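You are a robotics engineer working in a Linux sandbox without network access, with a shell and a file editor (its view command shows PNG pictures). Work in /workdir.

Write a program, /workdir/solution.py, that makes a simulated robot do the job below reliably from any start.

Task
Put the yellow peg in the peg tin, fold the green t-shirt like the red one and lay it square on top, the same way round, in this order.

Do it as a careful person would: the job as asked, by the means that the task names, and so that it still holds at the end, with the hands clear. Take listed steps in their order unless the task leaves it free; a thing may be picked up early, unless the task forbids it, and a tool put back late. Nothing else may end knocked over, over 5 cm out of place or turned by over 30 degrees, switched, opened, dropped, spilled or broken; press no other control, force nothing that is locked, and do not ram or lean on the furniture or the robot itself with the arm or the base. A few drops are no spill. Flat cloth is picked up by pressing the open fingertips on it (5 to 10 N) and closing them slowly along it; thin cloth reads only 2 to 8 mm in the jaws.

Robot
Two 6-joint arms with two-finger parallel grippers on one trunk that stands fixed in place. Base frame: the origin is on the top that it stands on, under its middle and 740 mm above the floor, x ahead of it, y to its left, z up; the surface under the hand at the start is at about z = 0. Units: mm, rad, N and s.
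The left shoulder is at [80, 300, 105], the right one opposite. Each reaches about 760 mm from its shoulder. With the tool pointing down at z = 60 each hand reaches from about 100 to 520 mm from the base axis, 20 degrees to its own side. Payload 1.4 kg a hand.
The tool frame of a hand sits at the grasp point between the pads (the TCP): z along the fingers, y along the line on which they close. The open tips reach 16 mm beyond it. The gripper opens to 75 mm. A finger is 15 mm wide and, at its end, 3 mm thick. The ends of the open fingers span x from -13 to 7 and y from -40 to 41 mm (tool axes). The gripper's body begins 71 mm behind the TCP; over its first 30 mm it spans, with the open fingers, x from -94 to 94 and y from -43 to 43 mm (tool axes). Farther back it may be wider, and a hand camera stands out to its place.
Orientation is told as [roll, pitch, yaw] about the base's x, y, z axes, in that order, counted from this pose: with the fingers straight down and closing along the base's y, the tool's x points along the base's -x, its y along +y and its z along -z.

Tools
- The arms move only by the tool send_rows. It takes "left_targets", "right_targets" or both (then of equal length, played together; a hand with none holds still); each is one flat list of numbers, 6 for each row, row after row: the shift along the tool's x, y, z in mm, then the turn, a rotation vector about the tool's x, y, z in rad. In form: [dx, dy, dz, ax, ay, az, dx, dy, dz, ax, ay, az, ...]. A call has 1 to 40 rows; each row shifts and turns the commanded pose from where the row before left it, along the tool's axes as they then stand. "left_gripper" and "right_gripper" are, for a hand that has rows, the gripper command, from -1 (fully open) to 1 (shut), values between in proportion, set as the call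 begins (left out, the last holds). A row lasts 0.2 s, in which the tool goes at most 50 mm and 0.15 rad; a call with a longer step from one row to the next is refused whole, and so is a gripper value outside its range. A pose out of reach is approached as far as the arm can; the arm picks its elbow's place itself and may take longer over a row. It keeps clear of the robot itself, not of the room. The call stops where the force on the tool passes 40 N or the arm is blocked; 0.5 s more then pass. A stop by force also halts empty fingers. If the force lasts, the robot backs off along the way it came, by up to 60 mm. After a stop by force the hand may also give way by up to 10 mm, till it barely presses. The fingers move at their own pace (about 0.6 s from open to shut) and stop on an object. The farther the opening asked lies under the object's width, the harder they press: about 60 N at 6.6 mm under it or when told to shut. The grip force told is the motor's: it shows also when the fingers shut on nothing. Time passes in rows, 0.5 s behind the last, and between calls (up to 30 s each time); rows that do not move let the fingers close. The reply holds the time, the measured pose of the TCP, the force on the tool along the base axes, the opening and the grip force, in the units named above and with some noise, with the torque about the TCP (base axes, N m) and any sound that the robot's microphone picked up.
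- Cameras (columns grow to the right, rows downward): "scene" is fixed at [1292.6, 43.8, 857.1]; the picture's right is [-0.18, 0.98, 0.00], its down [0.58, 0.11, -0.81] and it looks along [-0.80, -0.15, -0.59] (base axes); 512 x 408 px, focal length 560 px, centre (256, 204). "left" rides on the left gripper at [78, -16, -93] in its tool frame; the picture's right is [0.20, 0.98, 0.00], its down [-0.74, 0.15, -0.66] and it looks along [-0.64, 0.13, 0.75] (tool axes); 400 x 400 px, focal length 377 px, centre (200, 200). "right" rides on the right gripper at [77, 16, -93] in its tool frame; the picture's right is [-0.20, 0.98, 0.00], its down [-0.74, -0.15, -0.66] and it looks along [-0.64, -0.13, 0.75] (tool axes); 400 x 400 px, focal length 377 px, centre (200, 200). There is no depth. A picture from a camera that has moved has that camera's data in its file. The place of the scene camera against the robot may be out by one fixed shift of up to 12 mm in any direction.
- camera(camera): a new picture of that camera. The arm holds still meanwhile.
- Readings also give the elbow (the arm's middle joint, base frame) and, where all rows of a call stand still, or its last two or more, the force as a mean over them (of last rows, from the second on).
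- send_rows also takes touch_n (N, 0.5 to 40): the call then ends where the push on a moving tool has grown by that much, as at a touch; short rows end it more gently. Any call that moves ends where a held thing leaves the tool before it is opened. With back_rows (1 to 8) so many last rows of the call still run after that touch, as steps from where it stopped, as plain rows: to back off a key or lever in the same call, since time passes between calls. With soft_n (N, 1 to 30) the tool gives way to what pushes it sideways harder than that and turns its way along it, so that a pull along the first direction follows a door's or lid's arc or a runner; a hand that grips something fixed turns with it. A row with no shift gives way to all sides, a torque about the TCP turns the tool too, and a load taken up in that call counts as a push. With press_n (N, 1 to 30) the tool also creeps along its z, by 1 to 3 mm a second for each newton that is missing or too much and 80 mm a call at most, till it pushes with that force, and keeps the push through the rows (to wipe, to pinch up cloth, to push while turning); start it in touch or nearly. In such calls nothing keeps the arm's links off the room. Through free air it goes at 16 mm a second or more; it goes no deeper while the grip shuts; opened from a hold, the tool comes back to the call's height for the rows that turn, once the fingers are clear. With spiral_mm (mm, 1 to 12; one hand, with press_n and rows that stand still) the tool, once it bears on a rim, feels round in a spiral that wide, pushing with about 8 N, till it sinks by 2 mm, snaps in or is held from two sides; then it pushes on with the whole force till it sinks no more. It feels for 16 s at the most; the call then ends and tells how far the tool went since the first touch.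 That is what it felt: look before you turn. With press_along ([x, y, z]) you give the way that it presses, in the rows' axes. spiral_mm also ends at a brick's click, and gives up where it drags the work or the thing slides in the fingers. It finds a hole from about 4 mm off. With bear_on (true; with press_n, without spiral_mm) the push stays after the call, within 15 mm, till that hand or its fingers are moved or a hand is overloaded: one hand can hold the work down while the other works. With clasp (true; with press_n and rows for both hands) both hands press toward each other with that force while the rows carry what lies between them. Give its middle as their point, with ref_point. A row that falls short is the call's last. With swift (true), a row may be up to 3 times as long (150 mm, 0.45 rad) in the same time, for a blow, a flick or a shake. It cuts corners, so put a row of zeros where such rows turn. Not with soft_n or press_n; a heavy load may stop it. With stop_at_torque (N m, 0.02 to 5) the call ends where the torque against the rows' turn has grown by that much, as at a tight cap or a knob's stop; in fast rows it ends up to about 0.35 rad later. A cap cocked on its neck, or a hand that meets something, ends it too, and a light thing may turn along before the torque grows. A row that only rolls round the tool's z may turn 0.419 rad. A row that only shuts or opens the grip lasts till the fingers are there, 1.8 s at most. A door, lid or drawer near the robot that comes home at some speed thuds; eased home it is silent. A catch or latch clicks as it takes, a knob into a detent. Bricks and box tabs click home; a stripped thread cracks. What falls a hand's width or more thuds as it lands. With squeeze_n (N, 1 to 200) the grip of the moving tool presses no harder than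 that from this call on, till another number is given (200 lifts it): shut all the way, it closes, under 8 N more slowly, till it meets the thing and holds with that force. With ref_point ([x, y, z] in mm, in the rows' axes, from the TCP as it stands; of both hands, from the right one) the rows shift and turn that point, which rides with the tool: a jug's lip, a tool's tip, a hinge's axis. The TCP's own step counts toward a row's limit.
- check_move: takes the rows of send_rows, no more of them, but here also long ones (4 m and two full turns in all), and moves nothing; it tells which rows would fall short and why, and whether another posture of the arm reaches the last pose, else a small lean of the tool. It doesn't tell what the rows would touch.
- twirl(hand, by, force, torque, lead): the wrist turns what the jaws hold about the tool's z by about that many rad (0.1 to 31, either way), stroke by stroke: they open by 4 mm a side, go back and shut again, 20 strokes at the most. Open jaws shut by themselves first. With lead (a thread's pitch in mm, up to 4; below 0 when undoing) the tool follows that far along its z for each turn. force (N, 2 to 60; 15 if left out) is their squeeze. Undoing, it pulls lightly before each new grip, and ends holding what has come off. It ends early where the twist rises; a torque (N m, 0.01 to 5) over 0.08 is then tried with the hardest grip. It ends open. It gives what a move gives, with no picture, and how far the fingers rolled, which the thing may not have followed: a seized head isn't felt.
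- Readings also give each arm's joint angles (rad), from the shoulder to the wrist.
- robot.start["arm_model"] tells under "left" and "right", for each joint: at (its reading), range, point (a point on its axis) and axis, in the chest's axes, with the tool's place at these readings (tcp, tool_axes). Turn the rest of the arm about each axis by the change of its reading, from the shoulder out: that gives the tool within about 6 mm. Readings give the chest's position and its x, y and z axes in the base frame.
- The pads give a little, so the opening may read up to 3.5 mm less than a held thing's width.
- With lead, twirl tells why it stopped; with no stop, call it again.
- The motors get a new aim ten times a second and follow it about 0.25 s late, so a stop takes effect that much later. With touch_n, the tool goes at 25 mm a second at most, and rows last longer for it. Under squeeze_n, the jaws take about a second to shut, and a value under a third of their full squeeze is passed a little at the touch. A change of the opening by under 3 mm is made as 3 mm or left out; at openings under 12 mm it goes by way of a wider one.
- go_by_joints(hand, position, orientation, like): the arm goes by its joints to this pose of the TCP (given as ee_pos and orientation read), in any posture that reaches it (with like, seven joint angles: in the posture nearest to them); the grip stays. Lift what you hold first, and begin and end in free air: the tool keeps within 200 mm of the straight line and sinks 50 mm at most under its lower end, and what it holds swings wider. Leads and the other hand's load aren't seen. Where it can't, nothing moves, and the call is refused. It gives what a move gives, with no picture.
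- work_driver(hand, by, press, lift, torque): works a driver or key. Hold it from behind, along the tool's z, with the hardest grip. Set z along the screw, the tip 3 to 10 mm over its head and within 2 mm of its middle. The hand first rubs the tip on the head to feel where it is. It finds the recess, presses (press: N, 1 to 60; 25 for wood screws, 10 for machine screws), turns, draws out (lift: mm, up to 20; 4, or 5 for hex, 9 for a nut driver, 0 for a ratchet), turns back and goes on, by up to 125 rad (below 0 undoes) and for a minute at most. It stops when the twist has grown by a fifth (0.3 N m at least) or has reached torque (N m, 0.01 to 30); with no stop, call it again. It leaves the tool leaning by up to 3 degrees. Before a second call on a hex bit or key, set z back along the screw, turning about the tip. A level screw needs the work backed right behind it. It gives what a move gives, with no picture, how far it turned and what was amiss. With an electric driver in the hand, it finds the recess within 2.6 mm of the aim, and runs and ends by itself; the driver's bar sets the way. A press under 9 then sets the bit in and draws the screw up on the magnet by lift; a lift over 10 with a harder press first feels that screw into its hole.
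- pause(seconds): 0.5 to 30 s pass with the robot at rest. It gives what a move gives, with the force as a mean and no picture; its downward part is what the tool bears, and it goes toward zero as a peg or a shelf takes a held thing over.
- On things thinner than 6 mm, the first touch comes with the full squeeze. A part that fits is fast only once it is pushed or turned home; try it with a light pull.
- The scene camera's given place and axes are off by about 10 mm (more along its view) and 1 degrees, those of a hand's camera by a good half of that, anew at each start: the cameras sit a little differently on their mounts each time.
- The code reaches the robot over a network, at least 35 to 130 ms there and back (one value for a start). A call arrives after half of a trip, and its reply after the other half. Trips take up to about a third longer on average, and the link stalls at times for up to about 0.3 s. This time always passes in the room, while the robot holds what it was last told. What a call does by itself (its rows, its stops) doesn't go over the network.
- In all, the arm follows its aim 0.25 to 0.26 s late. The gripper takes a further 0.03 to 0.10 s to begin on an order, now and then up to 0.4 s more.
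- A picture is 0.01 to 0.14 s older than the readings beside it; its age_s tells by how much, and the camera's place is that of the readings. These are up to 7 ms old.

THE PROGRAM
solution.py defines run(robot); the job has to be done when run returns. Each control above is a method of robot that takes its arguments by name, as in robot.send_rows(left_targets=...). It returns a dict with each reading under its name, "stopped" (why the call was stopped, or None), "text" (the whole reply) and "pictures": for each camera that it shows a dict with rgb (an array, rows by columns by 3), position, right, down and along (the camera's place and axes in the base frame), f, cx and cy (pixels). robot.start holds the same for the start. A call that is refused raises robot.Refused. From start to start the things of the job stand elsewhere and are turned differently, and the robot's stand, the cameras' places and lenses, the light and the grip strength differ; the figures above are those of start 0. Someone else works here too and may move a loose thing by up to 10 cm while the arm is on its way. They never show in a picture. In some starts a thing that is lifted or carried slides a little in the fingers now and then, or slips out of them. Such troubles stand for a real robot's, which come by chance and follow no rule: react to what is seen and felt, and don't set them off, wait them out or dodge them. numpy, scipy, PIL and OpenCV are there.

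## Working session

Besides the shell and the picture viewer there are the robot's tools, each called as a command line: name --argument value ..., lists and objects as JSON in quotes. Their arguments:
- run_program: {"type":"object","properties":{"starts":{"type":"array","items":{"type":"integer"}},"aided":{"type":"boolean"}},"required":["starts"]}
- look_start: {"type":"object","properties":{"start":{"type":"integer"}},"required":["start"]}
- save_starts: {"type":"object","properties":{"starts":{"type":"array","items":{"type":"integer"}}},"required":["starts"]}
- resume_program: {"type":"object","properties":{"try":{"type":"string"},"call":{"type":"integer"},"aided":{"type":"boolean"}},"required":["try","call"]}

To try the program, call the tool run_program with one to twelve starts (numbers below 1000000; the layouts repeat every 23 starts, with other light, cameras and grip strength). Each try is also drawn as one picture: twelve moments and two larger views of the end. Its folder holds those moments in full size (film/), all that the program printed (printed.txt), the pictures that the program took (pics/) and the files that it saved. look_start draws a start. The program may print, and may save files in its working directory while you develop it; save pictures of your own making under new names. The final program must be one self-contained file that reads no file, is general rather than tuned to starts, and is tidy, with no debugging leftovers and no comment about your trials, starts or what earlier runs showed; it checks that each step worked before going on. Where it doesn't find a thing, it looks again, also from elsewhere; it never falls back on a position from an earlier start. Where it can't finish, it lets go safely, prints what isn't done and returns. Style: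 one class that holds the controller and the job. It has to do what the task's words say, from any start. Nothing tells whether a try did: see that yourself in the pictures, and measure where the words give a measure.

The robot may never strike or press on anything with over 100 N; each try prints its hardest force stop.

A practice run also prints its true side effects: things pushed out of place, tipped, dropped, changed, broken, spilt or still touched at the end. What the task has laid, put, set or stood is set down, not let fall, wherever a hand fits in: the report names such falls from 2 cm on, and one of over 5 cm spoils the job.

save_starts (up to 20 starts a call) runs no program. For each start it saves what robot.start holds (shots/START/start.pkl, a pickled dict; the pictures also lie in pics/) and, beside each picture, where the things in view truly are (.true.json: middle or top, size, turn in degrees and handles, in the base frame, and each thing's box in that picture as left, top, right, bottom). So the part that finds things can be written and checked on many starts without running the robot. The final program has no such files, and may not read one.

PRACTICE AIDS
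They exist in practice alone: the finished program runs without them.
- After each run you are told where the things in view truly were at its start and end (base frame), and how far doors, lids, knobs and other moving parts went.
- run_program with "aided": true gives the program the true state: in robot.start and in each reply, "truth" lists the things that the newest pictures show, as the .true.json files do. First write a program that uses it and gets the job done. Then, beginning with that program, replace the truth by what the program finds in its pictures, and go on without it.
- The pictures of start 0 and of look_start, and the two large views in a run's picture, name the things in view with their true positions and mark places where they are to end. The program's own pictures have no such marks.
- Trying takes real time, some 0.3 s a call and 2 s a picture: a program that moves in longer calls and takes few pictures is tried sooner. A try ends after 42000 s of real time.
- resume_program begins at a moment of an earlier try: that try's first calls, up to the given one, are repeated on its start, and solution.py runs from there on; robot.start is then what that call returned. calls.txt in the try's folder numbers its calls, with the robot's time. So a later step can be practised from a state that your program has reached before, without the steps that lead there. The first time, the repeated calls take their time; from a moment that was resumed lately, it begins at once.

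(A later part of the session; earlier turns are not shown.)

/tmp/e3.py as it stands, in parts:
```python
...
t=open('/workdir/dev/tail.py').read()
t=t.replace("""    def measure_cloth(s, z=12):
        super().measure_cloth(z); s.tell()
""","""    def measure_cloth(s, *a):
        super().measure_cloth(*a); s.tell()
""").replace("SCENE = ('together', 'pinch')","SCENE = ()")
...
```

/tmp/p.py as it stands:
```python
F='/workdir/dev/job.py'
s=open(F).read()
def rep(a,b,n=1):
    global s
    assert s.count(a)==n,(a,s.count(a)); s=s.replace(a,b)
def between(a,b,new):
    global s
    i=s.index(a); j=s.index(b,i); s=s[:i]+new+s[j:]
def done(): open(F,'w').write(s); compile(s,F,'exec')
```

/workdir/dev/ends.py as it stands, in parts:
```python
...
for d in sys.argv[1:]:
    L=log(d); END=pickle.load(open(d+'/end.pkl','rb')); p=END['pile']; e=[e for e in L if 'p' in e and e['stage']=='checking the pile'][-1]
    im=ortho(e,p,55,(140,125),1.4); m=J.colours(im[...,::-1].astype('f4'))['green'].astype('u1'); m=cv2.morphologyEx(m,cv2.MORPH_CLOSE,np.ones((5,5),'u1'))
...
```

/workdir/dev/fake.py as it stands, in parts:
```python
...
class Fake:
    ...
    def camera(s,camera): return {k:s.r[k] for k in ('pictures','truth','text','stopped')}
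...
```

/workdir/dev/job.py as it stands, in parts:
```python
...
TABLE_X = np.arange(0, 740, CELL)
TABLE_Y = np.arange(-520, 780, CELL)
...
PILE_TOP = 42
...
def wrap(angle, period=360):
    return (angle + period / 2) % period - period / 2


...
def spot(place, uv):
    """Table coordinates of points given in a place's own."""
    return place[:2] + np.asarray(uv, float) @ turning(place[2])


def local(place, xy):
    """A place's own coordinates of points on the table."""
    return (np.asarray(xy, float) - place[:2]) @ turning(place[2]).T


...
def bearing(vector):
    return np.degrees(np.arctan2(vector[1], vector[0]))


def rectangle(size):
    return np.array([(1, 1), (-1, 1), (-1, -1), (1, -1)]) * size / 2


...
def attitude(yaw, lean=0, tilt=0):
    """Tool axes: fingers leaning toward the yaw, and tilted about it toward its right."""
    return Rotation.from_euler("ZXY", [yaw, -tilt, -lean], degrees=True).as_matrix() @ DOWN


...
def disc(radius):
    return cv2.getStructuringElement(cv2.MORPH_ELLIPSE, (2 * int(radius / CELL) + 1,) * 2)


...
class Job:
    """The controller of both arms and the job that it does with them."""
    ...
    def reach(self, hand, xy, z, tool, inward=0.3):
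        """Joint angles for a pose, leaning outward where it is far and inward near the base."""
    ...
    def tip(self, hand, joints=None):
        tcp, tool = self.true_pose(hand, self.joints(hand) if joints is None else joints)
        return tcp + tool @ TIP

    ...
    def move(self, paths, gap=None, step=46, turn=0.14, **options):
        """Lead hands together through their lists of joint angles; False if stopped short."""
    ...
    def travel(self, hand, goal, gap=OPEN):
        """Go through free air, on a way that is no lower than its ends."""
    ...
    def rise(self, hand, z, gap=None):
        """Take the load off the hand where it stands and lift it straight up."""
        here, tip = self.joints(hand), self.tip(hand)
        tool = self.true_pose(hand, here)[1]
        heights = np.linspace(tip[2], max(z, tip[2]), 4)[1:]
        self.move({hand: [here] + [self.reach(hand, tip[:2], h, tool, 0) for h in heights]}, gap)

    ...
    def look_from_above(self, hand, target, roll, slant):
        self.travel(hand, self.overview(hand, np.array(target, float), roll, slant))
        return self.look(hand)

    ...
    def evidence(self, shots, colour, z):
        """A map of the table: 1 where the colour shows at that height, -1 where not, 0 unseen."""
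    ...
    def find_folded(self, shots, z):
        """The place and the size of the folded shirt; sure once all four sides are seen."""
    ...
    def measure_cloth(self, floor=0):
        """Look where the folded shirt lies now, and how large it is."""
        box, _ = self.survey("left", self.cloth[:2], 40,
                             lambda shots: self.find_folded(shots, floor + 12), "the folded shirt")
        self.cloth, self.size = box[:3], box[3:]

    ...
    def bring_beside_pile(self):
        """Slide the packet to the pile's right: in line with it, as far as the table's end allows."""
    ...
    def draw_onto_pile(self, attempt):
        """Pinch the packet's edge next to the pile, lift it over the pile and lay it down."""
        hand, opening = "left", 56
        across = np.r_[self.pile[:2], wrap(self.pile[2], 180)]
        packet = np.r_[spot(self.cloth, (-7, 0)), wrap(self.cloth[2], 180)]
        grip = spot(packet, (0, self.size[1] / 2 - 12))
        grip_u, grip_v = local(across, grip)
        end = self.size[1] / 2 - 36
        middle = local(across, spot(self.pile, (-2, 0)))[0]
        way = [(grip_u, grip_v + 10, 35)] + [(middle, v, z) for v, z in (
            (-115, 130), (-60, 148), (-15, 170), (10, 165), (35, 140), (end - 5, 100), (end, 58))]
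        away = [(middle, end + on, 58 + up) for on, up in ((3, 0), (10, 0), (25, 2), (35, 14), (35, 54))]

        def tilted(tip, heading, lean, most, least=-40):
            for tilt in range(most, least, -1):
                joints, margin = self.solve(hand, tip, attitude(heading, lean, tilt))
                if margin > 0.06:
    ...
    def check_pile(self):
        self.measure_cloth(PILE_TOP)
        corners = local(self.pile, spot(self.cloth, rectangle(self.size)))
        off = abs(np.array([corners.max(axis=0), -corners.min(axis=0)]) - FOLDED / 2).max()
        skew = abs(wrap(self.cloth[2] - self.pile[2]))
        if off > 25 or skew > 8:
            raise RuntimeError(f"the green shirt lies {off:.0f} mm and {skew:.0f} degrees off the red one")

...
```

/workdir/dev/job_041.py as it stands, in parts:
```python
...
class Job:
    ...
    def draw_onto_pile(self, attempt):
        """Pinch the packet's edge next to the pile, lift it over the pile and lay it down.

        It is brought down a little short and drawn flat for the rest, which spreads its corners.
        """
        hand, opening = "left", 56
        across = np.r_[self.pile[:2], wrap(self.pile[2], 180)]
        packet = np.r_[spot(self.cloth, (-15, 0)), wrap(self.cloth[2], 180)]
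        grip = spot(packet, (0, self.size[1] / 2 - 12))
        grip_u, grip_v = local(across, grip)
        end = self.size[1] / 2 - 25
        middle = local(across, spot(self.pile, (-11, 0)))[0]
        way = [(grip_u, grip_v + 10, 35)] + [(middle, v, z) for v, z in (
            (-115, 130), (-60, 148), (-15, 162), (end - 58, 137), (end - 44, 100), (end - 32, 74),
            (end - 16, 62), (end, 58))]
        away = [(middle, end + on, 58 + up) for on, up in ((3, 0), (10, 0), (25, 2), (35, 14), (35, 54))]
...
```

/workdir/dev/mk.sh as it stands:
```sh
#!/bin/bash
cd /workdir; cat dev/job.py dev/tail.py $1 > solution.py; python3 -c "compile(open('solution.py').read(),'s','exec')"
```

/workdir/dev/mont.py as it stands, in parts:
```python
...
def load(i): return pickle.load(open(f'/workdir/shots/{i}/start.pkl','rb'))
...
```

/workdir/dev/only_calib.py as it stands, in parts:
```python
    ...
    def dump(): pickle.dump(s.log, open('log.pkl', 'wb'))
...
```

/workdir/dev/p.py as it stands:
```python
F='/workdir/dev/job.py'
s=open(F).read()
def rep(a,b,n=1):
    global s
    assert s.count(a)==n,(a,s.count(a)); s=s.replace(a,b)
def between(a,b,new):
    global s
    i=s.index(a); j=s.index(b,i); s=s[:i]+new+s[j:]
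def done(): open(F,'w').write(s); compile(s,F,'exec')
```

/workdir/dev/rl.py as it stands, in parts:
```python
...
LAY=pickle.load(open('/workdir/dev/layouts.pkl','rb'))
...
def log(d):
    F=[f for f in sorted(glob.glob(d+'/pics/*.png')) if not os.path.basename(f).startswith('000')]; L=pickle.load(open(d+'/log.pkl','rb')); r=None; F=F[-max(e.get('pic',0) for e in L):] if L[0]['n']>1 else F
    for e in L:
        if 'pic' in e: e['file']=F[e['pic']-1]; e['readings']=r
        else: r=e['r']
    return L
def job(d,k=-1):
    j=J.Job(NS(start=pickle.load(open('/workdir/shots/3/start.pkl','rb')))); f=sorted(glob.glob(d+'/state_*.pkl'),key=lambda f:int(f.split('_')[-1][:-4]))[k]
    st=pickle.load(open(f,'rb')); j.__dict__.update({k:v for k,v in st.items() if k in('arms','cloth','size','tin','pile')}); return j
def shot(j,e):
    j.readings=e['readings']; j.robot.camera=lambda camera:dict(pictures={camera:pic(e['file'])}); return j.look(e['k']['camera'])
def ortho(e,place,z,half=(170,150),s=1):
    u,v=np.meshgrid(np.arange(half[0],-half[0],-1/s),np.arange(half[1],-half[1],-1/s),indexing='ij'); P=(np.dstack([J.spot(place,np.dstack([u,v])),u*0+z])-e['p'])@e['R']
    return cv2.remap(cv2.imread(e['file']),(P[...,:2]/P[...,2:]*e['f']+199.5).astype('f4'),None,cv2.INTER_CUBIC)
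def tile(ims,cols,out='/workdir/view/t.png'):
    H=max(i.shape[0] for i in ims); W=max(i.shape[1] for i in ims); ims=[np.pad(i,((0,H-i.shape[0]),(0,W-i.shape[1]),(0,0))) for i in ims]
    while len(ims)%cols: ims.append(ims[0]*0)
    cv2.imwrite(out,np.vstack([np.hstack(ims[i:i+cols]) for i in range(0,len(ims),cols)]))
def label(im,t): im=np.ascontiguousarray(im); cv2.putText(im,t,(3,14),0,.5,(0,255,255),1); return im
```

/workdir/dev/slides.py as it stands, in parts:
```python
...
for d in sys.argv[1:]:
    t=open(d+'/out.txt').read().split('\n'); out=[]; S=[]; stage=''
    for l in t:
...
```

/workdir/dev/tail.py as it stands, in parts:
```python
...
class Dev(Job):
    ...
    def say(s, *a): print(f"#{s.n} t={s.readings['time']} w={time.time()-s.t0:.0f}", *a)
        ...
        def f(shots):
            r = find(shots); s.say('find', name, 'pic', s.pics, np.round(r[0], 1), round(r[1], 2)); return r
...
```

View /workdir/view/t.png

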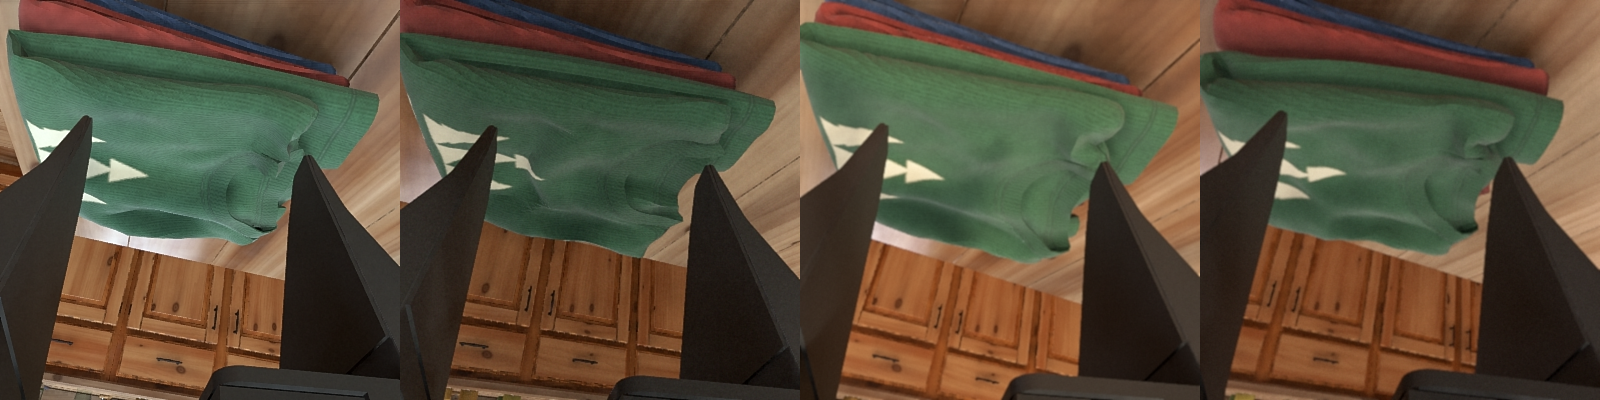

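```bash
cd /workdir/dev; cat exp_slide.py | head -40; for n in 552 559 556; do ls ../runs/042_start$n/state_* | sed 's/.*_//' | sort -n | tr '\n' ' '; echo; done
cat > exp_iron_base.py <<'EOF'
START = re.search(r'start(\d+)', os.getcwd()).group(1)
RESUME = sorted(__import__('glob').glob('/workdir/runs/%s_start%s/state_*.pkl' % (BATCH, START)), key=lambda f: int(f.split('_')[-1][:-4]))[-2]
TRUE = pickle.load(open('/workdir/dev/layouts.pkl', 'rb'))[int(START) % 23]['folded red t-shirt']
def report(s, tag, view=True):
    if view: s.stage = 'checking the pile'; s.look_from_above('left', s.pile[:2], 1, 40); s.log[-1]['tag'] = tag
    s.robot.camera(camera='scene'); t = s.truth.get('green t-shirt'); r = s.truth.get('folded red t-shirt'); P = np.r_[TRUE['centre'][:2], TRUE['yaw'] - 90]
    if t:
        C = local(P, np.array(t['corners'])[:, :2]); C = C[np.argsort(np.arctan2(C[:, 1], C[:, 0]))]
        s.say('REP', tag, C.round().astype(int).tolist(), 'hem', local(P, np.array(t['own_corners'])[:2, :2]).round().astype(int).tolist(), 'neck', local(P, t['neck'][:2]).round(), 'top', t['top_z'], 'open', t['lies_open'], 'red', r and local(P, r['centre'][:2]).round(), r and r['yaw'] - TRUE['yaw'])
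def stroke(s, pts, gap, yaw=0):
    h = 'left'; P = lambda u, v, z: s.reach(h, spot(s.pile, (u, v)), z, attitude(s.pile[2] + yaw), 0)
    s.travel(h, P(*pts[0][:2], 115), gap)
    s.move({h: [P(*pts[0][:2], 80), P(*pts[0])]}, step=15)
    for p in pts[1:]: s.move({h: [P(*p)]}, step=20)
    s.move({h: [P(*pts[-1][:2], 90), P(*pts[-1][:2], 125)]})
def check(s):
    EXP(s)
    try: Job.check_pile(s)
    finally: pickle.dump(dict(cloth=s.cloth, size=s.size, pile=s.pile), open('end.pkl', 'wb'))
Dev.check_pile = check
Job.withdraw = lambda s: None
EOF
cat > xi.sh <<'EOF'
#!/bin/bash
cd /workdir; { echo "BATCH='042'"; cat dev/exp_iron_base.py; cat; } > dev/exp_iron.py; dev/mk.sh dev/exp_iron.py
EOF
chmod +x xi.sh
cat > tags.py <<'EOF'
from rl import *
ims=[]
for d in sys.argv[1:]:
    L=log(d); p=pickle.load(open(d+'/end.pkl','rb'))['pile']
    print(*[l[l.index('REP')+4:] for l in open(d+'/out.txt') if 'REP' in l],sep='',end='')
    for e in L:
        if 'tag' in e:
            im=ortho(e,p,55,(135,120),1.1); cv2.rectangle(im,(int((120-94)*1.1),int((135-114)*1.1)),(int((120+94)*1.1),int((135+114)*1.1)),(0,255,255),1); ims.append(label(im,d[-12:-9]+' '+e['tag']))
tile(ims,min(5,len(ims)))
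EOF
./xi.sh <<'EOF'
def EXP(s):
    report(s, 'landed')
    stroke(s, [(5, 55, 50), (-45, 55, 50), (-95, 55, 50)], 40); report(s, 'to collar')
    stroke(s, [(5, 55, 50), (50, 55, 50), (95, 55, 52)], 40); report(s, 'to fold')
EOF
```

```text
RESUME = sorted(__import__('glob').glob('/workdir/runs/027_start%s/state_*.pkl' % re.search(r'start(\d+)', os.getcwd()).group(1)), key=lambda f: int(f.split('_')[-1][:-4]))[-1]
def check(s):
    s.measure_cloth(PILE_TOP)
    for k in range(2):
        turn = wrap(s.pile[2] - s.cloth[2]); s.say('OFF', local(s.pile, s.cloth[:2]).round(), -turn, s.size.round())
        goal = np.r_[s.pile[:2], s.cloth[2] + turn]
        s.slide([goal], (0, 0), s.facing('left', goal[:2], goal[2]), 2, PILE_TOP)
        s.say('OFF', local(s.pile, s.cloth[:2]).round(), -wrap(s.pile[2] - s.cloth[2]), s.size.round())
        break
Job.check_pile = check
0.pkl 22.pkl 41.pkl 65.pkl 89.pkl 100.pkl 111.pkl 117.pkl 
0.pkl 24.pkl 43.pkl 67.pkl 93.pkl 104.pkl 130.pkl 136.pkl 
0.pkl 22.pkl 41.pkl 75.pkl 106.pkl 117.pkl 132.pkl 138.pkl 
```

resume_program --try "042_start552" --call 111 --aided true

```text
start 552: the program ran to its end; ended at 324 s after 27 calls; force stops 0; side effects: none; picture: runs/043_start552/film.png
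truly, at the start (base frame, mm): yellow peg middle [463.0, -185.0, 8.0], turned -22.0 degrees; camp tin top [386.0, -327.0, 4.0], turned 112.0 degrees; green t-shirt middle [419.0, 60.0, 2.0], its own corners (two of the hem, then the upper outer ends) [[650.0, 227.0, 2.0], [650.0, -106.0, 2.0], [304.0, -192.0, 3.0], [304.0, 312.0, 3.0]], the middle of its top edge [216.0, 60.0, 2.0], 100% lying open; peg tin middle [386.0, -327.0, 18.0], turned 112.0 degrees; dolly peg middle [387.0, -348.0, 12.0], turned 22.0 degrees; dolly peg middle [405.0, -361.0, 12.0], turned -158.0 degrees; folded red t-shirt middle [502.0, 479.0, 31.0], turned 98.0 degrees; folded blue t-shirt middle [500.0, 482.0, 10.0], turned 96.0 degrees; lamp battery middle [320.0, -620.0, 141.0], turned 94.0 degrees; battery charger middle [490.0, -680.0, 150.0], turned -90.0 degrees; lamp battery middle [320.0, -700.0, 141.0], turned 97.0 degrees; kitchen scale middle [170.0, -680.0, 129.0], turned 180.0 degrees
truly, at the end (base frame, mm): yellow peg middle [383.0, -310.0, 12.0], turned 23.0 degrees; camp tin top [386.0, -327.0, 4.0], turned 112.0 degrees; green t-shirt middle [458.0, 494.0, 52.0], its own corners (two of the hem, then the upper outer ends) [[377.0, 404.0, 40.0], [376.0, 496.0, 27.0], [464.0, 438.0, 55.0], [404.0, 513.0, 57.0]], the middle of its top edge [370.0, 455.0, 47.0], 26% lying open; lamp battery middle [320.0, -620.0, 141.0], turned 94.0 degrees; dolly peg middle [387.0, -348.0, 12.0], turned 22.0 degrees; peg tin middle [386.0, -327.0, 18.0], turned 112.0 degrees; dolly peg middle [405.0, -361.0, 12.0], turned -158.0 degrees; kitchen scale middle [170.0, -680.0, 129.0], turned 180.0 degrees; lamp battery middle [320.0, -700.0, 141.0], turned 97.0 degrees; battery charger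 middle [490.0, -680.0, 150.0], turned -90.0 degrees
```

```bash
cd /workdir/dev; python3 tags.py ../runs/043_start552; grep "stroke" ../runs/043_start552/out.txt
```

```text
landed [[-100, -97], [102, -61], [79, 113], [-92, 89]] hem [[-104, -39], [-76, 55]] neck [-96.   9.] top 95.0 open 0.25 red [0. 0.] 0.0
to collar [[-110, -110], [71, -29], [2, 135], [-166, 63]] hem [[-134, -57], [-120, 34]] neck [-139.  -14.] top 75.0 open 0.26 red [0. 0.] 0.0
to fold [[-110, -110], [76, -25], [14, 132], [-152, 74]] hem [[-134, -57], [-122, 34]] neck [-134.   -5.] top 74.0 open 0.26 red [0. 0.] 0.0
#122 t=299.3 w=452 stroke left [496. 541.  58.] err [ 1. -0.  8.] F [-5. -1.  0.] gap 40.0
#123 t=300.5 w=512 stroke left [466. 536.  54.] err [20.  4.  4.] F [8. 4. 4.] gap 40.0
#124 t=301.7 w=687 stroke left [410. 527.  53.] err [13.  3.  3.] F [8. 4. 4.] gap 40.0
#125 t=302.7 w=775 stroke left [399. 522. 121.] err [ 2. -1. -4.] F [-6. -4. -3.] gap 40.0
#130 t=314.3 w=906 stroke left [494. 541.  56.] err [-2. -0.  6.] F [2. 1. 2.] gap 40.0
#131 t=315.7 w=962 stroke left [531. 549.  55.] err [-8.  1.  5.] F [1. 2. 1.] gap 40.0
#132 t=316.9 w=1002 stroke left [579. 555.  56.] err [-5. -1.  4.] F [-10.  -5.  -2.] gap 40.0
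#133 t=317.9 w=1030 stroke left [584. 557. 114.] err [  0.   1. -11.] F [-10.  -5.  -5.] gap 40.0
```

View /workdir/view/t.png

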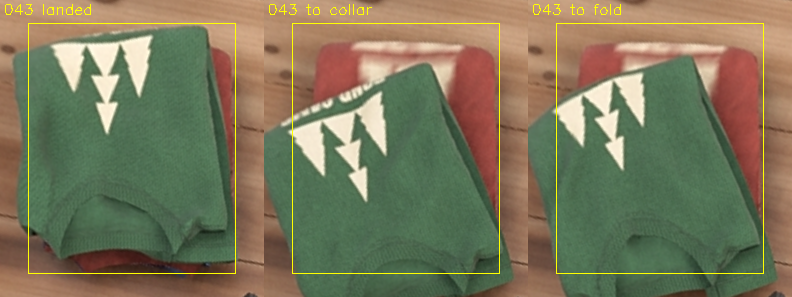

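```bash
cd /workdir/dev; cat >> exp_iron_base.py <<'EOF'
def pull(s, p, d, z=49, gap=40):
    h = 'left'; a = spot(s.pile, p); b = spot(s.pile, np.add(p, d)); yaw = bearing(a - s.arms[h].base); P = lambda xy, z: s.reach(h, xy, z, attitude(yaw), 0)
    s.travel(h, P(a, 115), gap)
    s.move({h: [P(a, 80), P(a, z)]}, step=15); t0 = s.tip(h)[:2]; goal = t0 + b - a
    s.move({h: [P(b, z)] * 2}, step=12)
    for k in range(2):
        lag = goal - s.tip(h)[:2]
        if np.hypot(*lag) < 3: break
        b = b + lag; s.move({h: [P(b, z)] * 2}, step=12)
    s.say('REP pulled from', local(s.pile, t0).round(), 'by', (local(s.pile, s.tip(h)[:2]) - local(s.pile, t0)).round())
    s.rise(h, 125)
def box(s):
    s.measure_cloth(PILE_TOP); s.say('REP   box', local(s.pile, s.cloth[:2]).round(), round(wrap(s.cloth[2] - s.pile[2]), 1), s.size.round())
def report(s, tag):
    s.stage = 'checking the pile'; box(s); s.log[-1]['tag'] = tag; report0(s, tag, False)
EOF
sed -i '0,/def report(s, tag, view=True)/s//def report0(s, tag, view=True)/' exp_iron_base.py
./xi.sh <<'EOF'
def EXP(s):
    report(s, 'landed')
    pull(s, (55, 55), (25, -5)); report(s, 'lead fold +25')
    pull(s, (-55, -50), (-20, 0)); report(s, 'trail collar -20')
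    pull(s, (-55, 55), (-15, 0)); report(s, 'lead collar -15')
EOF
```

```text
(no output)
```

resume_program --try "042_start552" --call 111 --aided true

```text
start 552: the program ran to its end; ended at 341 s after 37 calls; force stops 0; side effects: none; picture: runs/044_start552/film.png
truly, at the start (base frame, mm): yellow peg middle [463.0, -185.0, 8.0], turned -22.0 degrees; camp tin top [386.0, -327.0, 4.0], turned 112.0 degrees; green t-shirt middle [419.0, 60.0, 2.0], its own corners (two of the hem, then the upper outer ends) [[650.0, 227.0, 2.0], [650.0, -106.0, 2.0], [304.0, -192.0, 3.0], [304.0, 312.0, 3.0]], the middle of its top edge [216.0, 60.0, 2.0], 100% lying open; peg tin middle [386.0, -327.0, 18.0], turned 112.0 degrees; dolly peg middle [387.0, -348.0, 12.0], turned 22.0 degrees; dolly peg middle [405.0, -361.0, 12.0], turned -158.0 degrees; folded red t-shirt middle [502.0, 479.0, 31.0], turned 98.0 degrees; folded blue t-shirt middle [500.0, 482.0, 10.0], turned 96.0 degrees; lamp battery middle [320.0, -620.0, 141.0], turned 94.0 degrees; battery charger middle [490.0, -680.0, 150.0], turned -90.0 degrees; lamp battery middle [320.0, -700.0, 141.0], turned 97.0 degrees; kitchen scale middle [170.0, -680.0, 129.0], turned 180.0 degrees
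truly, at the end (base frame, mm): yellow peg middle [383.0, -310.0, 12.0], turned 23.0 degrees; camp tin top [386.0, -327.0, 4.0], turned 112.0 degrees; green t-shirt middle [500.0, 491.0, 53.0], its own corners (two of the hem, then the upper outer ends) [[399.0, 423.0, 52.0], [418.0, 517.0, 43.0], [490.0, 437.0, 54.0], [455.0, 523.0, 54.0]], the middle of its top edge [403.0, 480.0, 59.0], 26% lying open; lamp battery middle [320.0, -620.0, 141.0], turned 94.0 degrees; dolly peg middle [387.0, -348.0, 12.0], turned 22.0 degrees; peg tin middle [386.0, -327.0, 18.0], turned 112.0 degrees; dolly peg middle [405.0, -361.0, 12.0], turned -158.0 degrees; kitchen scale middle [170.0, -680.0, 129.0], turned 180.0 degrees; lamp battery middle [320.0, -700.0, 141.0], turned 97.0 degrees; battery charger middle [490.0, -680.0, 150.0], turned -90.0 degrees
```

```bash
cd /workdir/dev; d=$(ls -d ../runs/*_start552 | tail -1); python3 tags.py $d; grep "pull " $d/out.txt
```

```text
  box [6. 9.] 6.9 [195. 185.]
landed [[-100, -98], [100, -63], [79, 112], [-93, 87]] hem [[-106, -41], [-75, 52]] neck [-97.  10.] top 91.0 open 0.25 red [0. 0.] 0.0
pulled from [56. 56.] by [28. -5.]
  box [0. 5.] 5.8 [215. 178.]
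lead fold +25 [[-101, -98], [102, -63], [85, 110], [-77, 98]] hem [[-106, -40], [-75, 52]] neck [-91.  20.] top 90.0 open 0.25 red [0. 0.] 0.0
pulled from [-56. -49.] by [-18.  -1.]
  box [9. 4.] -7.6 [208. 198.]
trail collar -20 [[-102, -99], [98, -65], [86, 110], [-84, 96]] hem [[-110, -41], [-77, 51]] neck [-95.  17.] top 87.0 open 0.26 red [0. 0.] 0.0
pulled from [-55.  57.] by [-14.  -1.]
  box [ 6. 10.] 3.7 [199. 193.]
lead collar -15 [[-102, -99], [98, -65], [85, 110], [-94, 101]] hem [[-110, -41], [-78, 49]] neck [-98.  15.] top 77.0 open 0.26 red [-1.  0.] 0.0
#122 t=299.1 w=365 pull left [545. 551.  58.] err [0. 1. 9.] F [3. 2. 3.] gap 40.0
#123 t=300.6 w=411 pull left [558. 552.  54.] err [-12.   3.   5.] F [4. 4. 6.] gap 40.0
#124 t=301.8 w=452 pull left [575. 550.  57.] err [-8.  2.  8.] F [-9. -3. -0.] gap 40.0
#125 t=302.8 w=480 pull left [574. 551.  57.] err [-4.  3.  8.] F [-8. -3. -1.] gap 40.0
#131 t=315.1 w=560 pull left [454. 428.  51.] err [-1.  1.  2.] F [1. 1. 2.] gap 40.0
#132 t=316.4 w=595 pull left [447. 427.  50.] err [12.  3.  1.] F [6. 2. 4.] gap 40.0
#133 t=317.6 w=633 pull left [436. 424.  49.] err [14.  3.  0.] F [5. 2. 4.] gap 40.0
#139 t=330.1 w=726 pull left [436. 532.  56.] err [-1.  2.  7.] F [-2. -0.  2.] gap 40.0
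#140 t=331.3 w=769 pull left [430. 533.  55.] err [9. 5. 6.] F [6. 3. 6.] gap 40.0
#141 t=332.3 w=806 pull left [424. 531.  54.] err [12.  6.  5.] F [7. 3. 5.] gap 40.2
#142 t=333.3 w=839 pull left [422. 529.  53.] err [13.  5.  4.] F [6. 4. 5.] gap 40.0
```

View /workdir/view/t.png

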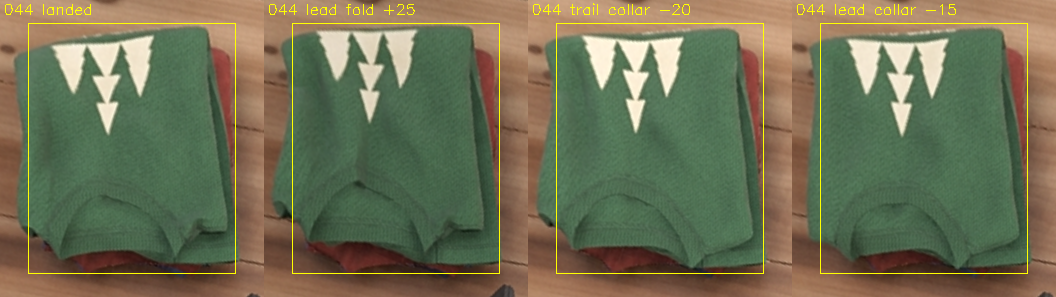

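```bash
cd /workdir/dev; ls ../runs/042_start552; cat > /tmp/e.py <<'EOF'
exec(open('/workdir/dev/p.py').read())
rep("spot(self.cloth, (-7, 0))", "spot(self.cloth, (-15, 0))")
rep("spot(self.pile, (-2, 0))", "spot(self.pile, (-9, 0))")
done()
EOF
python3 /tmp/e.py
./xi.sh <<'EOF'
def EXP(s):
    report(s, 'landed')
    pull(s, (-50, 55), (-20, 0)); report(s, 'lead collar -20')
EOF
```

```text
calls.txt
end.pkl
film
film.png
log.pkl
out.txt
pics
printed.txt
solution.py
state_0.pkl
state_100.pkl
state_111.pkl
state_117.pkl
state_22.pkl
state_41.pkl
state_65.pkl
state_89.pkl
```

resume_program --try "042_start552" --call 111 --aided true

```text
start 552: the program ran to its end; ended at 310 s after 20 calls; force stops 0; side effects: none; picture: runs/045_start552/film.png
truly, at the start (base frame, mm): yellow peg middle [463.0, -185.0, 8.0], turned -22.0 degrees; camp tin top [386.0, -327.0, 4.0], turned 112.0 degrees; green t-shirt middle [419.0, 60.0, 2.0], its own corners (two of the hem, then the upper outer ends) [[650.0, 227.0, 2.0], [650.0, -106.0, 2.0], [304.0, -192.0, 3.0], [304.0, 312.0, 3.0]], the middle of its top edge [216.0, 60.0, 2.0], 100% lying open; peg tin middle [386.0, -327.0, 18.0], turned 112.0 degrees; dolly peg middle [387.0, -348.0, 12.0], turned 22.0 degrees; dolly peg middle [405.0, -361.0, 12.0], turned -158.0 degrees; folded red t-shirt middle [502.0, 479.0, 31.0], turned 98.0 degrees; folded blue t-shirt middle [500.0, 482.0, 10.0], turned 96.0 degrees; lamp battery middle [320.0, -620.0, 141.0], turned 94.0 degrees; battery charger middle [490.0, -680.0, 150.0], turned -90.0 degrees; lamp battery middle [320.0, -700.0, 141.0], turned 97.0 degrees; kitchen scale middle [170.0, -680.0, 129.0], turned 180.0 degrees
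truly, at the end (base frame, mm): yellow peg middle [383.0, -310.0, 12.0], turned 23.0 degrees; camp tin top [386.0, -327.0, 4.0], turned 112.0 degrees; green t-shirt middle [495.0, 493.0, 54.0], its own corners (two of the hem, then the upper outer ends) [[398.0, 428.0, 57.0], [390.0, 514.0, 46.0], [490.0, 438.0, 55.0], [451.0, 522.0, 61.0]], the middle of its top edge [401.0, 474.0, 57.0], 26% lying open; lamp battery middle [320.0, -620.0, 141.0], turned 94.0 degrees; dolly peg middle [387.0, -348.0, 12.0], turned 22.0 degrees; peg tin middle [386.0, -327.0, 18.0], turned 112.0 degrees; dolly peg middle [405.0, -361.0, 12.0], turned -158.0 degrees; kitchen scale middle [170.0, -680.0, 129.0], turned 180.0 degrees; lamp battery middle [320.0, -700.0, 141.0], turned 97.0 degrees; battery charger middle [490.0, -680.0, 150.0], turned -90.0 degrees
```

```bash
cd /workdir/dev; d=$(ls -d ../runs/*_start552 | tail -1); python3 tags.py $d; grep "pinch\|draw" $d/out.txt
```

```text
  box [-6. 11.] 6.0 [215. 180.]
landed [[-104, -91], [100, -58], [75, 115], [-98, 83]] hem [[-108, -33], [-96, 55]] neck [-94.  15.] top 91.0 open 0.25 red [0. 0.] 0.0
pulled from [-50.  55.] by [-19.   0.]
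  box [-2. 12.] 6.1 [205. 183.]
lead collar -20 [[-104, -93], [97, -60], [74, 115], [-110, 83]] hem [[-110, -36], [-106, 50]] neck [-101.    9.] top 79.0 open 0.26 red [-1.  0.] 1.0
#113 t=278.8 w=36 pinch left [508. 333.  10.] err [ 2. -1. 13.] F [-1.  1.  6.] gap 55.5
#114 t=280.8 w=84 pinch left [511. 332.   9.] err [ 5. -3. 12.] F [ 0. -0.  6.] gap 5.1
#115 t=284.9 w=185 draw_onto_pile left [484. 538.  61.] err [2. 3. 3.] F [8. 5. 4.] gap 5.1
#116 t=286.5 w=226 draw_onto_pile left [475. 573. 119.] err [-1.  3.  7.] F [-9. -6. -4.] gap 30.1
```

View /workdir/view/t.png

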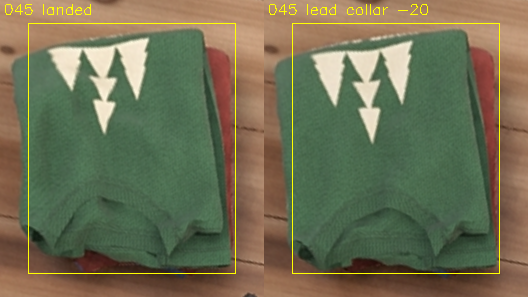

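```bash
cd /workdir/dev; cat >> exp_iron_base.py <<'EOF'
_lay = Job.lay_on_pile
def lay(s):
    report0(s, 'before', False); s.say('REP believed', local(s.pile, s.cloth[:2]).round(), wrap(s.cloth[2] - s.pile[2]).round(), s.size.round())
    if REMEASURE: s.bring_beside_pile(); s.measure_cloth(); s.bring_beside_pile(); s.say('REP now', local(s.pile, s.cloth[:2]).round(), wrap(s.cloth[2] - s.pile[2]).round(), s.size.round()); report0(s, 'before', False)
    _lay(s)
Job.lay_on_pile = lay
REMEASURE = False
EOF
./xi.sh <<'EOF'
REMEASURE = True
def EXP(s):
    report(s, 'landed')
    pull(s, (-50, 55), (-20, 0)); report(s, 'lead collar -20')
EOF
```

```text
(no output)
```

resume_program --try "042_start552" --call 111 --aided true

```text
start 552: the program ran to its end; ended at 315 s after 28 calls; force stops 0; side effects: none; picture: runs/046_start552/film.png
truly, at the start (base frame, mm): yellow peg middle [463.0, -185.0, 8.0], turned -22.0 degrees; camp tin top [386.0, -327.0, 4.0], turned 112.0 degrees; green t-shirt middle [419.0, 60.0, 2.0], its own corners (two of the hem, then the upper outer ends) [[650.0, 227.0, 2.0], [650.0, -106.0, 2.0], [304.0, -192.0, 3.0], [304.0, 312.0, 3.0]], the middle of its top edge [216.0, 60.0, 2.0], 100% lying open; peg tin middle [386.0, -327.0, 18.0], turned 112.0 degrees; dolly peg middle [387.0, -348.0, 12.0], turned 22.0 degrees; dolly peg middle [405.0, -361.0, 12.0], turned -158.0 degrees; folded red t-shirt middle [502.0, 479.0, 31.0], turned 98.0 degrees; folded blue t-shirt middle [500.0, 482.0, 10.0], turned 96.0 degrees; lamp battery middle [320.0, -620.0, 141.0], turned 94.0 degrees; battery charger middle [490.0, -680.0, 150.0], turned -90.0 degrees; lamp battery middle [320.0, -700.0, 141.0], turned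 97.0 degrees; kitchen scale middle [170.0, -680.0, 129.0], turned 180.0 degrees
truly, at the end (base frame, mm): yellow peg middle [383.0, -310.0, 12.0], turned 23.0 degrees; camp tin top [386.0, -327.0, 4.0], turned 112.0 degrees; green t-shirt middle [501.0, 490.0, 53.0], its own corners (two of the hem, then the upper outer ends) [[405.0, 431.0, 57.0], [396.0, 520.0, 45.0], [493.0, 434.0, 55.0], [458.0, 523.0, 53.0]], the middle of its top edge [405.0, 473.0, 58.0], 26% lying open; lamp battery middle [320.0, -620.0, 141.0], turned 94.0 degrees; dolly peg middle [387.0, -348.0, 12.0], turned 22.0 degrees; peg tin middle [386.0, -327.0, 18.0], turned 112.0 degrees; dolly peg middle [405.0, -361.0, 12.0], turned -158.0 degrees; kitchen scale middle [170.0, -680.0, 129.0], turned 180.0 degrees; lamp battery middle [320.0, -700.0, 141.0], turned 97.0 degrees; battery charger middle [490.0, -680.0, 150.0], turned -90.0 degrees
```

```bash
cd /workdir/dev; d=$(ls -d ../runs/*_start552 | tail -1); python3 tags.py $d; grep "pinch\|draw\|slide" $d/out.txt
```

```text
before [[-110, -138], [-103, -313], [100, -304], [93, -128]] hem [[-101, -249], [-102, -172]] neck [ -95. -225.] top 38.0 open 0.26 red [0. 0.] 0.0
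believed [  -5. -226.] 0.0 [214. 176.]
now [  -8. -227.] 0.0 [214. 176.]
before [[-110, -138], [-103, -313], [100, -304], [93, -128]] hem [[-101, -249], [-102, -172]] neck [ -95. -225.] top 38.0 open 0.26 red [0. 0.] 0.0
  box [2. 8.] 2.0 [212. 184.]
landed [[-100, -90], [103, -67], [86, 107], [-88, 90]] hem [[-103, -33], [-93, 56]] neck [-91.  13.] top 89.0 open 0.25 red [0. 0.] 0.0
pulled from [-50.  55.] by [-21.   1.]
  box [-1.  8.] 3.1 [209. 185.]
lead collar -20 [[-101, -91], [101, -69], [85, 107], [-102, 86]] hem [[-103, -34], [-99, 55]] neck [-97.   8.] top 76.0 open 0.26 red [-1.  0.] 1.0
#121 t=284.9 w=56 pinch left [508. 333.  10.] err [ 3. -0. 13.] F [2. 1. 8.] gap 55.5
#122 t=286.7 w=101 pinch left [511. 330.   9.] err [ 6. -3. 13.] F [1. 0. 6.] gap 5.0
#123 t=290.8 w=203 draw_onto_pile left [488. 539.  59.] err [4. 3. 1.] F [8. 6. 4.] gap 5.0
#124 t=292.4 w=239 draw_onto_pile left [477. 573. 112.] err [-1.  3.  0.] F [-9. -6. -4.] gap 29.9
```

```bash
cd /workdir/dev; python3 land.py ../runs/027_* ../runs/029_* ../runs/042_* > /tmp/land.txt; cat ../runs/042_start552/printed.txt | head -5; python3 - <<'EOF'
import re,numpy as np,itertools
R=[]
for l in open('/tmp/land.txt'):
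    x=[float(a) for a in re.findall(r'-?\d+\.?\d*',l)]
    if x[0]==498: continue
    R.append(x)
R=np.array(R); N='n ou ov ang w w2 l l2 tu tv tz su sv gap gap2 eu ev ez lean tilt a0 lead trail'.split(); D=dict(zip(N,R.T))
for y in ('ov','trail','lead','ang','ou'):
    Y=D[y]; print(y,'mean',Y.mean().round(1),'sd',Y.std().round(1)); out=[]
    for k in (1,2,3):
        best=[]
        for c in itertools.combinations('w l tu tv tz su sv gap eu ev ez lean tilt a0'.split(),k):
            A=np.c_[np.ones(len(Y)),*[D[a]-D[a].mean() for a in c]]; H=A@np.linalg.pinv(A); r=(Y-H@Y)/(1-np.diag(H)); best.append((r.std().round(1),c,(np.linalg.pinv(A)@Y).round(2)[1:].tolist()))
        print('   ',sorted(best)[:2])
print({k:v.mean().round(1) for k,v in D.items()})
EOF
```

```text
ov mean 0.0 sd 7.1
    [(np.float64(6.1), ('ev',), [2.33]), (np.float64(6.3), ('lean',), [-0.43])]
    [(np.float64(5.1), ('w', 'lean'), [-0.84, -0.47]), (np.float64(5.7), ('ev', 'lean'), [1.71, -0.29])]
    [(np.float64(4.8), ('w', 'l', 'lean'), [-0.9, -0.27, -0.47]), (np.float64(4.9), ('w', 'ev', 'lean'), [-0.69, 1.02, -0.37])]
trail mean 93.0 sd 6.3
    [(np.float64(5.8), ('lean',), [-0.36]), (np.float64(5.8), ('su',), [-1.15])]
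    [(np.float64(5.5), ('su', 'gap'), [-1.06, 2.67]), (np.float64(5.6), ('l', 'lean'), [-0.29, -0.36])]
    [(np.float64(5.3), ('w', 'l', 'lean'), [-0.57, -0.35, -0.39]), (np.float64(5.3), ('w', 'lean', 'tilt'), [-0.55, -0.48, 0.97])]
lead mean 0.0 sd 1.1
    [(np.float64(1.1), ('a0',), [0.0]), (np.float64(1.1), ('eu',), [-0.14])]
    [(np.float64(1.0), ('su', 'sv'), [-0.13, -0.22]), (np.float64(1.0), ('sv', 'eu'), [-0.29, -0.19])]
    [(np.float64(1.0), ('l', 'su', 'sv'), [0.01, -0.13, -0.22]), (np.float64(1.0), ('l', 'sv', 'eu'), [0.0, -0.29, -0.19])]
ang mean 1.8 sd 3.7
    [(np.float64(3.5), ('w',), [-0.36]), (np.float64(3.6), ('lean',), [-0.15])]
    [(np.float64(3.2), ('w', 'lean'), [-0.4, -0.17]), (np.float64(3.3), ('w', 'gap'), [-0.37, 1.55])]
    [(np.float64(3.1), ('w', 'gap', 'lean'), [-0.4, 1.05, -0.14]), (np.float64(3.2), ('tv', 'tz', 'ez'), [-1.31, -1.17, 0.47])]
ou mean 2.4 sd 4.4
    [(np.float64(4.3), ('ez',), [0.5]), (np.float64(4.3), ('sv',), [-0.87])]
    [(np.float64(4.0), ('sv', 'ez'), [-0.9, 0.52]), (np.float64(4.3), ('ez', 'a0'), [0.5, 0.0])]
    [(np.float64(4.0), ('sv', 'ez', 'a0'), [-0.9, 0.52, 0.0]), (np.float64(4.0), ('tu', 'sv', 'ez'), [0.38, -0.93, 0.52])]
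{'n': np.float64(524.1), 'ou': np.float64(2.4), 'ov': np.float64(0.0), 'ang': np.float64(1.8), 'w': np.float64(179.8), 'w2': np.float64(185.7), 'l': np.float64(215.9), 'l2': np.float64(201.9), 'tu': np.float64(-4.0), 'tv': np.float64(-11.2), 'tz': np.float64(10.1), 'su': np.float64(-1.5), 'sv': np.float64(-15.4), 'gap': np.float64(5.4), 'gap2': np.float64(5.1), 'eu': np.float64(0.3), 'ev': np.float64(0.9), 'ez': np.float64(63.2), 'lean': np.float64(16.9), 'tilt': np.float64(-8.2), 'a0': np.float64(0.0), 'lead': np.float64(0.0), 'trail': np.float64(93.0)}
```

```bash
cd /workdir/dev; cat > hull.py <<'EOF'
from rl import *
np.set_printoptions(precision=0,suppress=True,linewidth=170)
rows=[]
for d in sorted(glob.glob('../runs/027*')+glob.glob('../runs/04[3-6]*')):
    if not os.path.exists(d+'/end.pkl') or '498' in d: continue
    L=log(d); j=job(d); END=pickle.load(open(d+'/end.pkl','rb')); p=END['pile']; r=LAY[int(d[-3:])%23]['folded red t-shirt']; P=np.r_[r['centre'][:2],r['yaw']-90]
    E=[i for i,e in enumerate(L) if 'p' in e and e['stage']=='checking the pile']
    for i in E[-1:] if '027' in d or '043' in d else [i for i in E if 'tag' in L[i]]:
        if '043' in d: continue
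        t=[t for e in L[:i+2] for t in (e['r'].get('truth') or []) if t['name']=='green t-shirt'][-1]
        C=J.local(P,np.array(t['corners'])[:,:2]); C=C[np.argsort(np.arctan2(C[:,1],C[:,0]))]; ta=J.bearing(C[1]-C[0]+C[2]-C[3])
        s=shot(j,L[i]); ev=j.evidence([s],'green',55); m=cv2.morphologyEx((ev>0).astype('u1'),cv2.MORPH_OPEN,J.disc(4)); c=max(cv2.findContours(m,0,1)[0],key=cv2.contourArea)
        H=cv2.convexHull(c)[:,0,::-1]*J.CELL+(J.TABLE_X[0],J.TABLE_Y[0]); uv=J.local(p,H); (cx,cy),(w,h),a=cv2.minAreaRect(uv.astype('f4')); a=J.wrap(a,90)
        j.cloth=p; j.size=J.FOLDED-(8,4); b,sc=j.find_folded([s],54)
        print(d[8:],'true ang %.0f'%ta,'u',C[:,0].min().round(),C[:,0].max().round(),'v',C[:,1].min().round(),C[:,1].max().round(),'| hull ang %.0f'%a,uv.min(0),uv.max(0),'| box %.0f'%J.wrap(b[2]-p[2]),J.local(p,b[:2]),b[3:],round(sc,2)); rows.append((ta,a,J.wrap(b[2]-p[2])))
R=np.array(rows); print((R[:,1:]-R[:,:1]).mean(0).round(1).tolist(),(R[:,1:]-R[:,:1]).std(0).round(1).tolist())
EOF
python3 hull.py
```

```text
027_start483 true ang 6 u -101.0 103.0 v -94.0 103.0 | hull ang 1 [-105.  -93.] [106.  95.] | box 4 [-1.  0.] [208. 181.] 1
027_start484 true ang 11 u -97.0 116.0 v -101.0 109.0 | hull ang 10 [ -96. -100.] [114.  96.] | box 10 [9. 5.] [196. 182.] 1
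027_start488 true ang 3 u -103.0 111.0 v -90.0 99.0 | hull ang 0 [-104.  -97.] [106. 102.] | box 1 [2. 6.] [210. 188.] 1
027_start491 true ang 4 u -107.0 103.0 v -95.0 87.0 | hull ang 3 [-110.  -98.] [105.  85.] | box 2 [ 2. -4.] [205. 180.] 1
027_start493 true ang 1 u -106.0 95.0 v -91.0 84.0 | hull ang -4 [-114.  -96.] [98. 94.] | box -4 [-5. -5.] [199. 188.] 1
027_start494 true ang 2 u -117.0 95.0 v -91.0 89.0 | hull ang -4 [-111.  -97.] [99. 99.] | box 0 [-1. -3.] [199. 188.] 1
027_start500 true ang 3 u -90.0 114.0 v -83.0 103.0 | hull ang 5 [-98. -86.] [116. 107.] | box 6 [ 9. 10.] [201. 181.] 1
027_start501 true ang -0 u -116.0 94.0 v -93.0 95.0 | hull ang -4 [-112. -107.] [ 98. 100.] | box -3 [-3. -6.] [206. 203.] 1
027_start502 true ang 1 u -101.0 101.0 v -105.0 89.0 | hull ang -0 [-107. -104.] [104.  94.] | box 0 [ 3. -6.] [202. 196.] 1
027_start504 true ang 4 u -110.0 96.0 v -98.0 89.0 | hull ang 3 [-113. -100.] [97. 94.] | box 1 [-4. -4.] [201. 192.] 1
044_start552 true ang 9 u -100.0 100.0 v -98.0 112.0 | hull ang 5 [-104.  -95.] [108. 103.] | box 7 [6. 9.] [195. 185.] 1
044_start552 true ang 7 u -101.0 102.0 v -98.0 110.0 | hull ang 3 [-105.  -93.] [110. 111.] | box 6 [0. 5.] [215. 178.] 1
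044_start552 true ang 7 u -102.0 98.0 v -99.0 110.0 | hull ang 2 [-108.  -94.] [107. 110.] | box -8 [9. 4.] [208. 198.] 1
044_start552 true ang 6 u -102.0 98.0 v -99.0 110.0 | hull ang 3 [-108.  -95.] [107. 105.] | box 4 [ 6. 10.] [199. 193.] 1
045_start552 true ang 10 u -104.0 100.0 v -91.0 115.0 | hull ang 4 [-108.  -88.] [107. 105.] | box 6 [-6. 11.] [215. 180.] 1
045_start552 true ang 10 u -110.0 97.0 v -93.0 115.0 | hull ang 6 [-109.  -90.] [106. 106.] | box 6 [-2. 12.] [205. 183.] 1
046_start552 true ang 6 u -100.0 103.0 v -90.0 107.0 | hull ang 1 [-104.  -87.] [109. 101.] | box 2 [2. 8.] [212. 184.] 1
046_start552 true ang 6 u -102.0 101.0 v -91.0 107.0 | hull ang 2 [-109.  -88.] [109. 102.] | box 3 [-1.  8.] [209. 185.] 1
[-3.3, -2.9] [2.0, 3.3]
```

```bash
cd /workdir/dev; ./xi.sh <<'EOF'
def EXP(s):
    report(s, 'landed')
    pull(s, (-50, 55), (-20, 0)); report(s, 'lead collar -20')
    pull(s, (45, -30), (0, -28), 47); report(s, 'fold -v 28')
    pull(s, (0, 35), (0, 30), 47); report(s, 'mid +v 30')
EOF
```

```text
(no output)
```

resume_program --try "042_start552" --call 111 --aided true

```text
start 552: the program ran to its end; ended at 338 s after 36 calls; force stops 0; side effects: none; picture: runs/047_start552/film.png
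truly, at the start (base frame, mm): yellow peg middle [463.0, -185.0, 8.0], turned -22.0 degrees; camp tin top [386.0, -327.0, 4.0], turned 112.0 degrees; green t-shirt middle [419.0, 60.0, 2.0], its own corners (two of the hem, then the upper outer ends) [[650.0, 227.0, 2.0], [650.0, -106.0, 2.0], [304.0, -192.0, 3.0], [304.0, 312.0, 3.0]], the middle of its top edge [216.0, 60.0, 2.0], 100% lying open; peg tin middle [386.0, -327.0, 18.0], turned 112.0 degrees; dolly peg middle [387.0, -348.0, 12.0], turned 22.0 degrees; dolly peg middle [405.0, -361.0, 12.0], turned -158.0 degrees; folded red t-shirt middle [502.0, 479.0, 31.0], turned 98.0 degrees; folded blue t-shirt middle [500.0, 482.0, 10.0], turned 96.0 degrees; lamp battery middle [320.0, -620.0, 141.0], turned 94.0 degrees; battery charger middle [490.0, -680.0, 150.0], turned -90.0 degrees; lamp battery middle [320.0, -700.0, 141.0], turned 97.0 degrees; kitchen scale middle [170.0, -680.0, 129.0], turned 180.0 degrees
truly, at the end (base frame, mm): yellow peg middle [383.0, -310.0, 12.0], turned 23.0 degrees; camp tin top [386.0, -327.0, 4.0], turned 112.0 degrees; green t-shirt middle [496.0, 492.0, 53.0], its own corners (two of the hem, then the upper outer ends) [[398.0, 426.0, 54.0], [397.0, 521.0, 45.0], [483.0, 438.0, 55.0], [451.0, 525.0, 53.0]], the middle of its top edge [399.0, 483.0, 57.0], 27% lying open; lamp battery middle [320.0, -620.0, 141.0], turned 94.0 degrees; dolly peg middle [387.0, -348.0, 12.0], turned 22.0 degrees; peg tin middle [386.0, -327.0, 18.0], turned 112.0 degrees; dolly peg middle [405.0, -361.0, 12.0], turned -158.0 degrees; kitchen scale middle [170.0, -680.0, 129.0], turned 180.0 degrees; lamp battery middle [320.0, -700.0, 141.0], turned 97.0 degrees; battery charger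 middle [490.0, -680.0, 150.0], turned -90.0 degrees
```

```bash
cd /workdir/dev; d=$(ls -d ../runs/*_start552 | tail -1); python3 tags.py $d; grep "pull " $d/out.txt
```

```text
before [[-110, -138], [-103, -313], [100, -304], [93, -128]] hem [[-101, -249], [-102, -172]] neck [ -95. -225.] top 38.0 open 0.26 red [0. 0.] 0.0
believed [  -5. -226.] 0.0 [214. 176.]
  box [-5.  7.] 5.1 [214. 181.]
landed [[-105, -93], [99, -62], [76, 109], [-94, 87]] hem [[-108, -36], [-94, 51]] neck [-99.   9.] top 89.0 open 0.24 red [0. 0.] 0.0
pulled from [-49.  55.] by [-17.   1.]
  box [-7.  8.] 5.3 [212. 183.]
lead collar -20 [[-105, -95], [97, -62], [75, 110], [-106, 84]] hem [[-110, -38], [-99, 50]] neck [-103.    4.] top 80.0 open 0.25 red [0. 0.] 0.0
pulled from [ 44. -30.] by [  1. -26.]
  box [-6. -1.] 2.9 [210. 183.]
fold -v 28 [[-105, -100], [97, -73], [86, 98], [-103, 80]] hem [[-110, -41], [-99, 50]] neck [-100.   -2.] top 79.0 open 0.25 red [0. 0.] 0.0
pulled from [-1. 34.] by [ 0. 32.]
  box [-6. 11.] 3.2 [210. 199.]
mid +v 30 [[-105, -96], [95, -69], [86, 104], [-102, 98]] hem [[-110, -38], [-98, 56]] neck [-101.   18.] top 77.0 open 0.27 red [0. 0.] 0.0
#123 t=298.7 w=284 pull left [442. 532.  58.] err [1. 0. 9.] F [2. 0. 3.] gap 40.0
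#124 t=299.9 w=314 pull left [433. 531.  55.] err [12.  3.  6.] F [7. 3. 5.] gap 40.0
#125 t=300.9 w=342 pull left [425. 530.  53.] err [14.  4.  5.] F [7. 3. 5.] gap 40.0
#131 t=313.6 w=425 pull left [549. 464.  56.] err [-1. -0.  9.] F [7. 3. 4.] gap 40.0
#132 t=315.0 w=468 pull left [554. 447.  56.] err [-1. 10.  9.] F [-8. -1. -1.] gap 40.0
#133 t=316.0 w=500 pull left [554. 438.  55.] err [ 0. 12.  8.] F [-8.  0. -1.] gap 40.0
#139 t=328.5 w=581 pull left [493. 519.  56.] err [-1. -1.  9.] F [-5. -1.  1.] gap 40.0
#140 t=329.9 w=617 pull left [490. 535.  53.] err [  1. -15.   6.] F [ 3. -0.  5.] gap 39.8
#141 t=331.1 w=650 pull left [487. 551.  55.] err [  1. -13.   8.] F [-2. -3.  2.] gap 40.0
```

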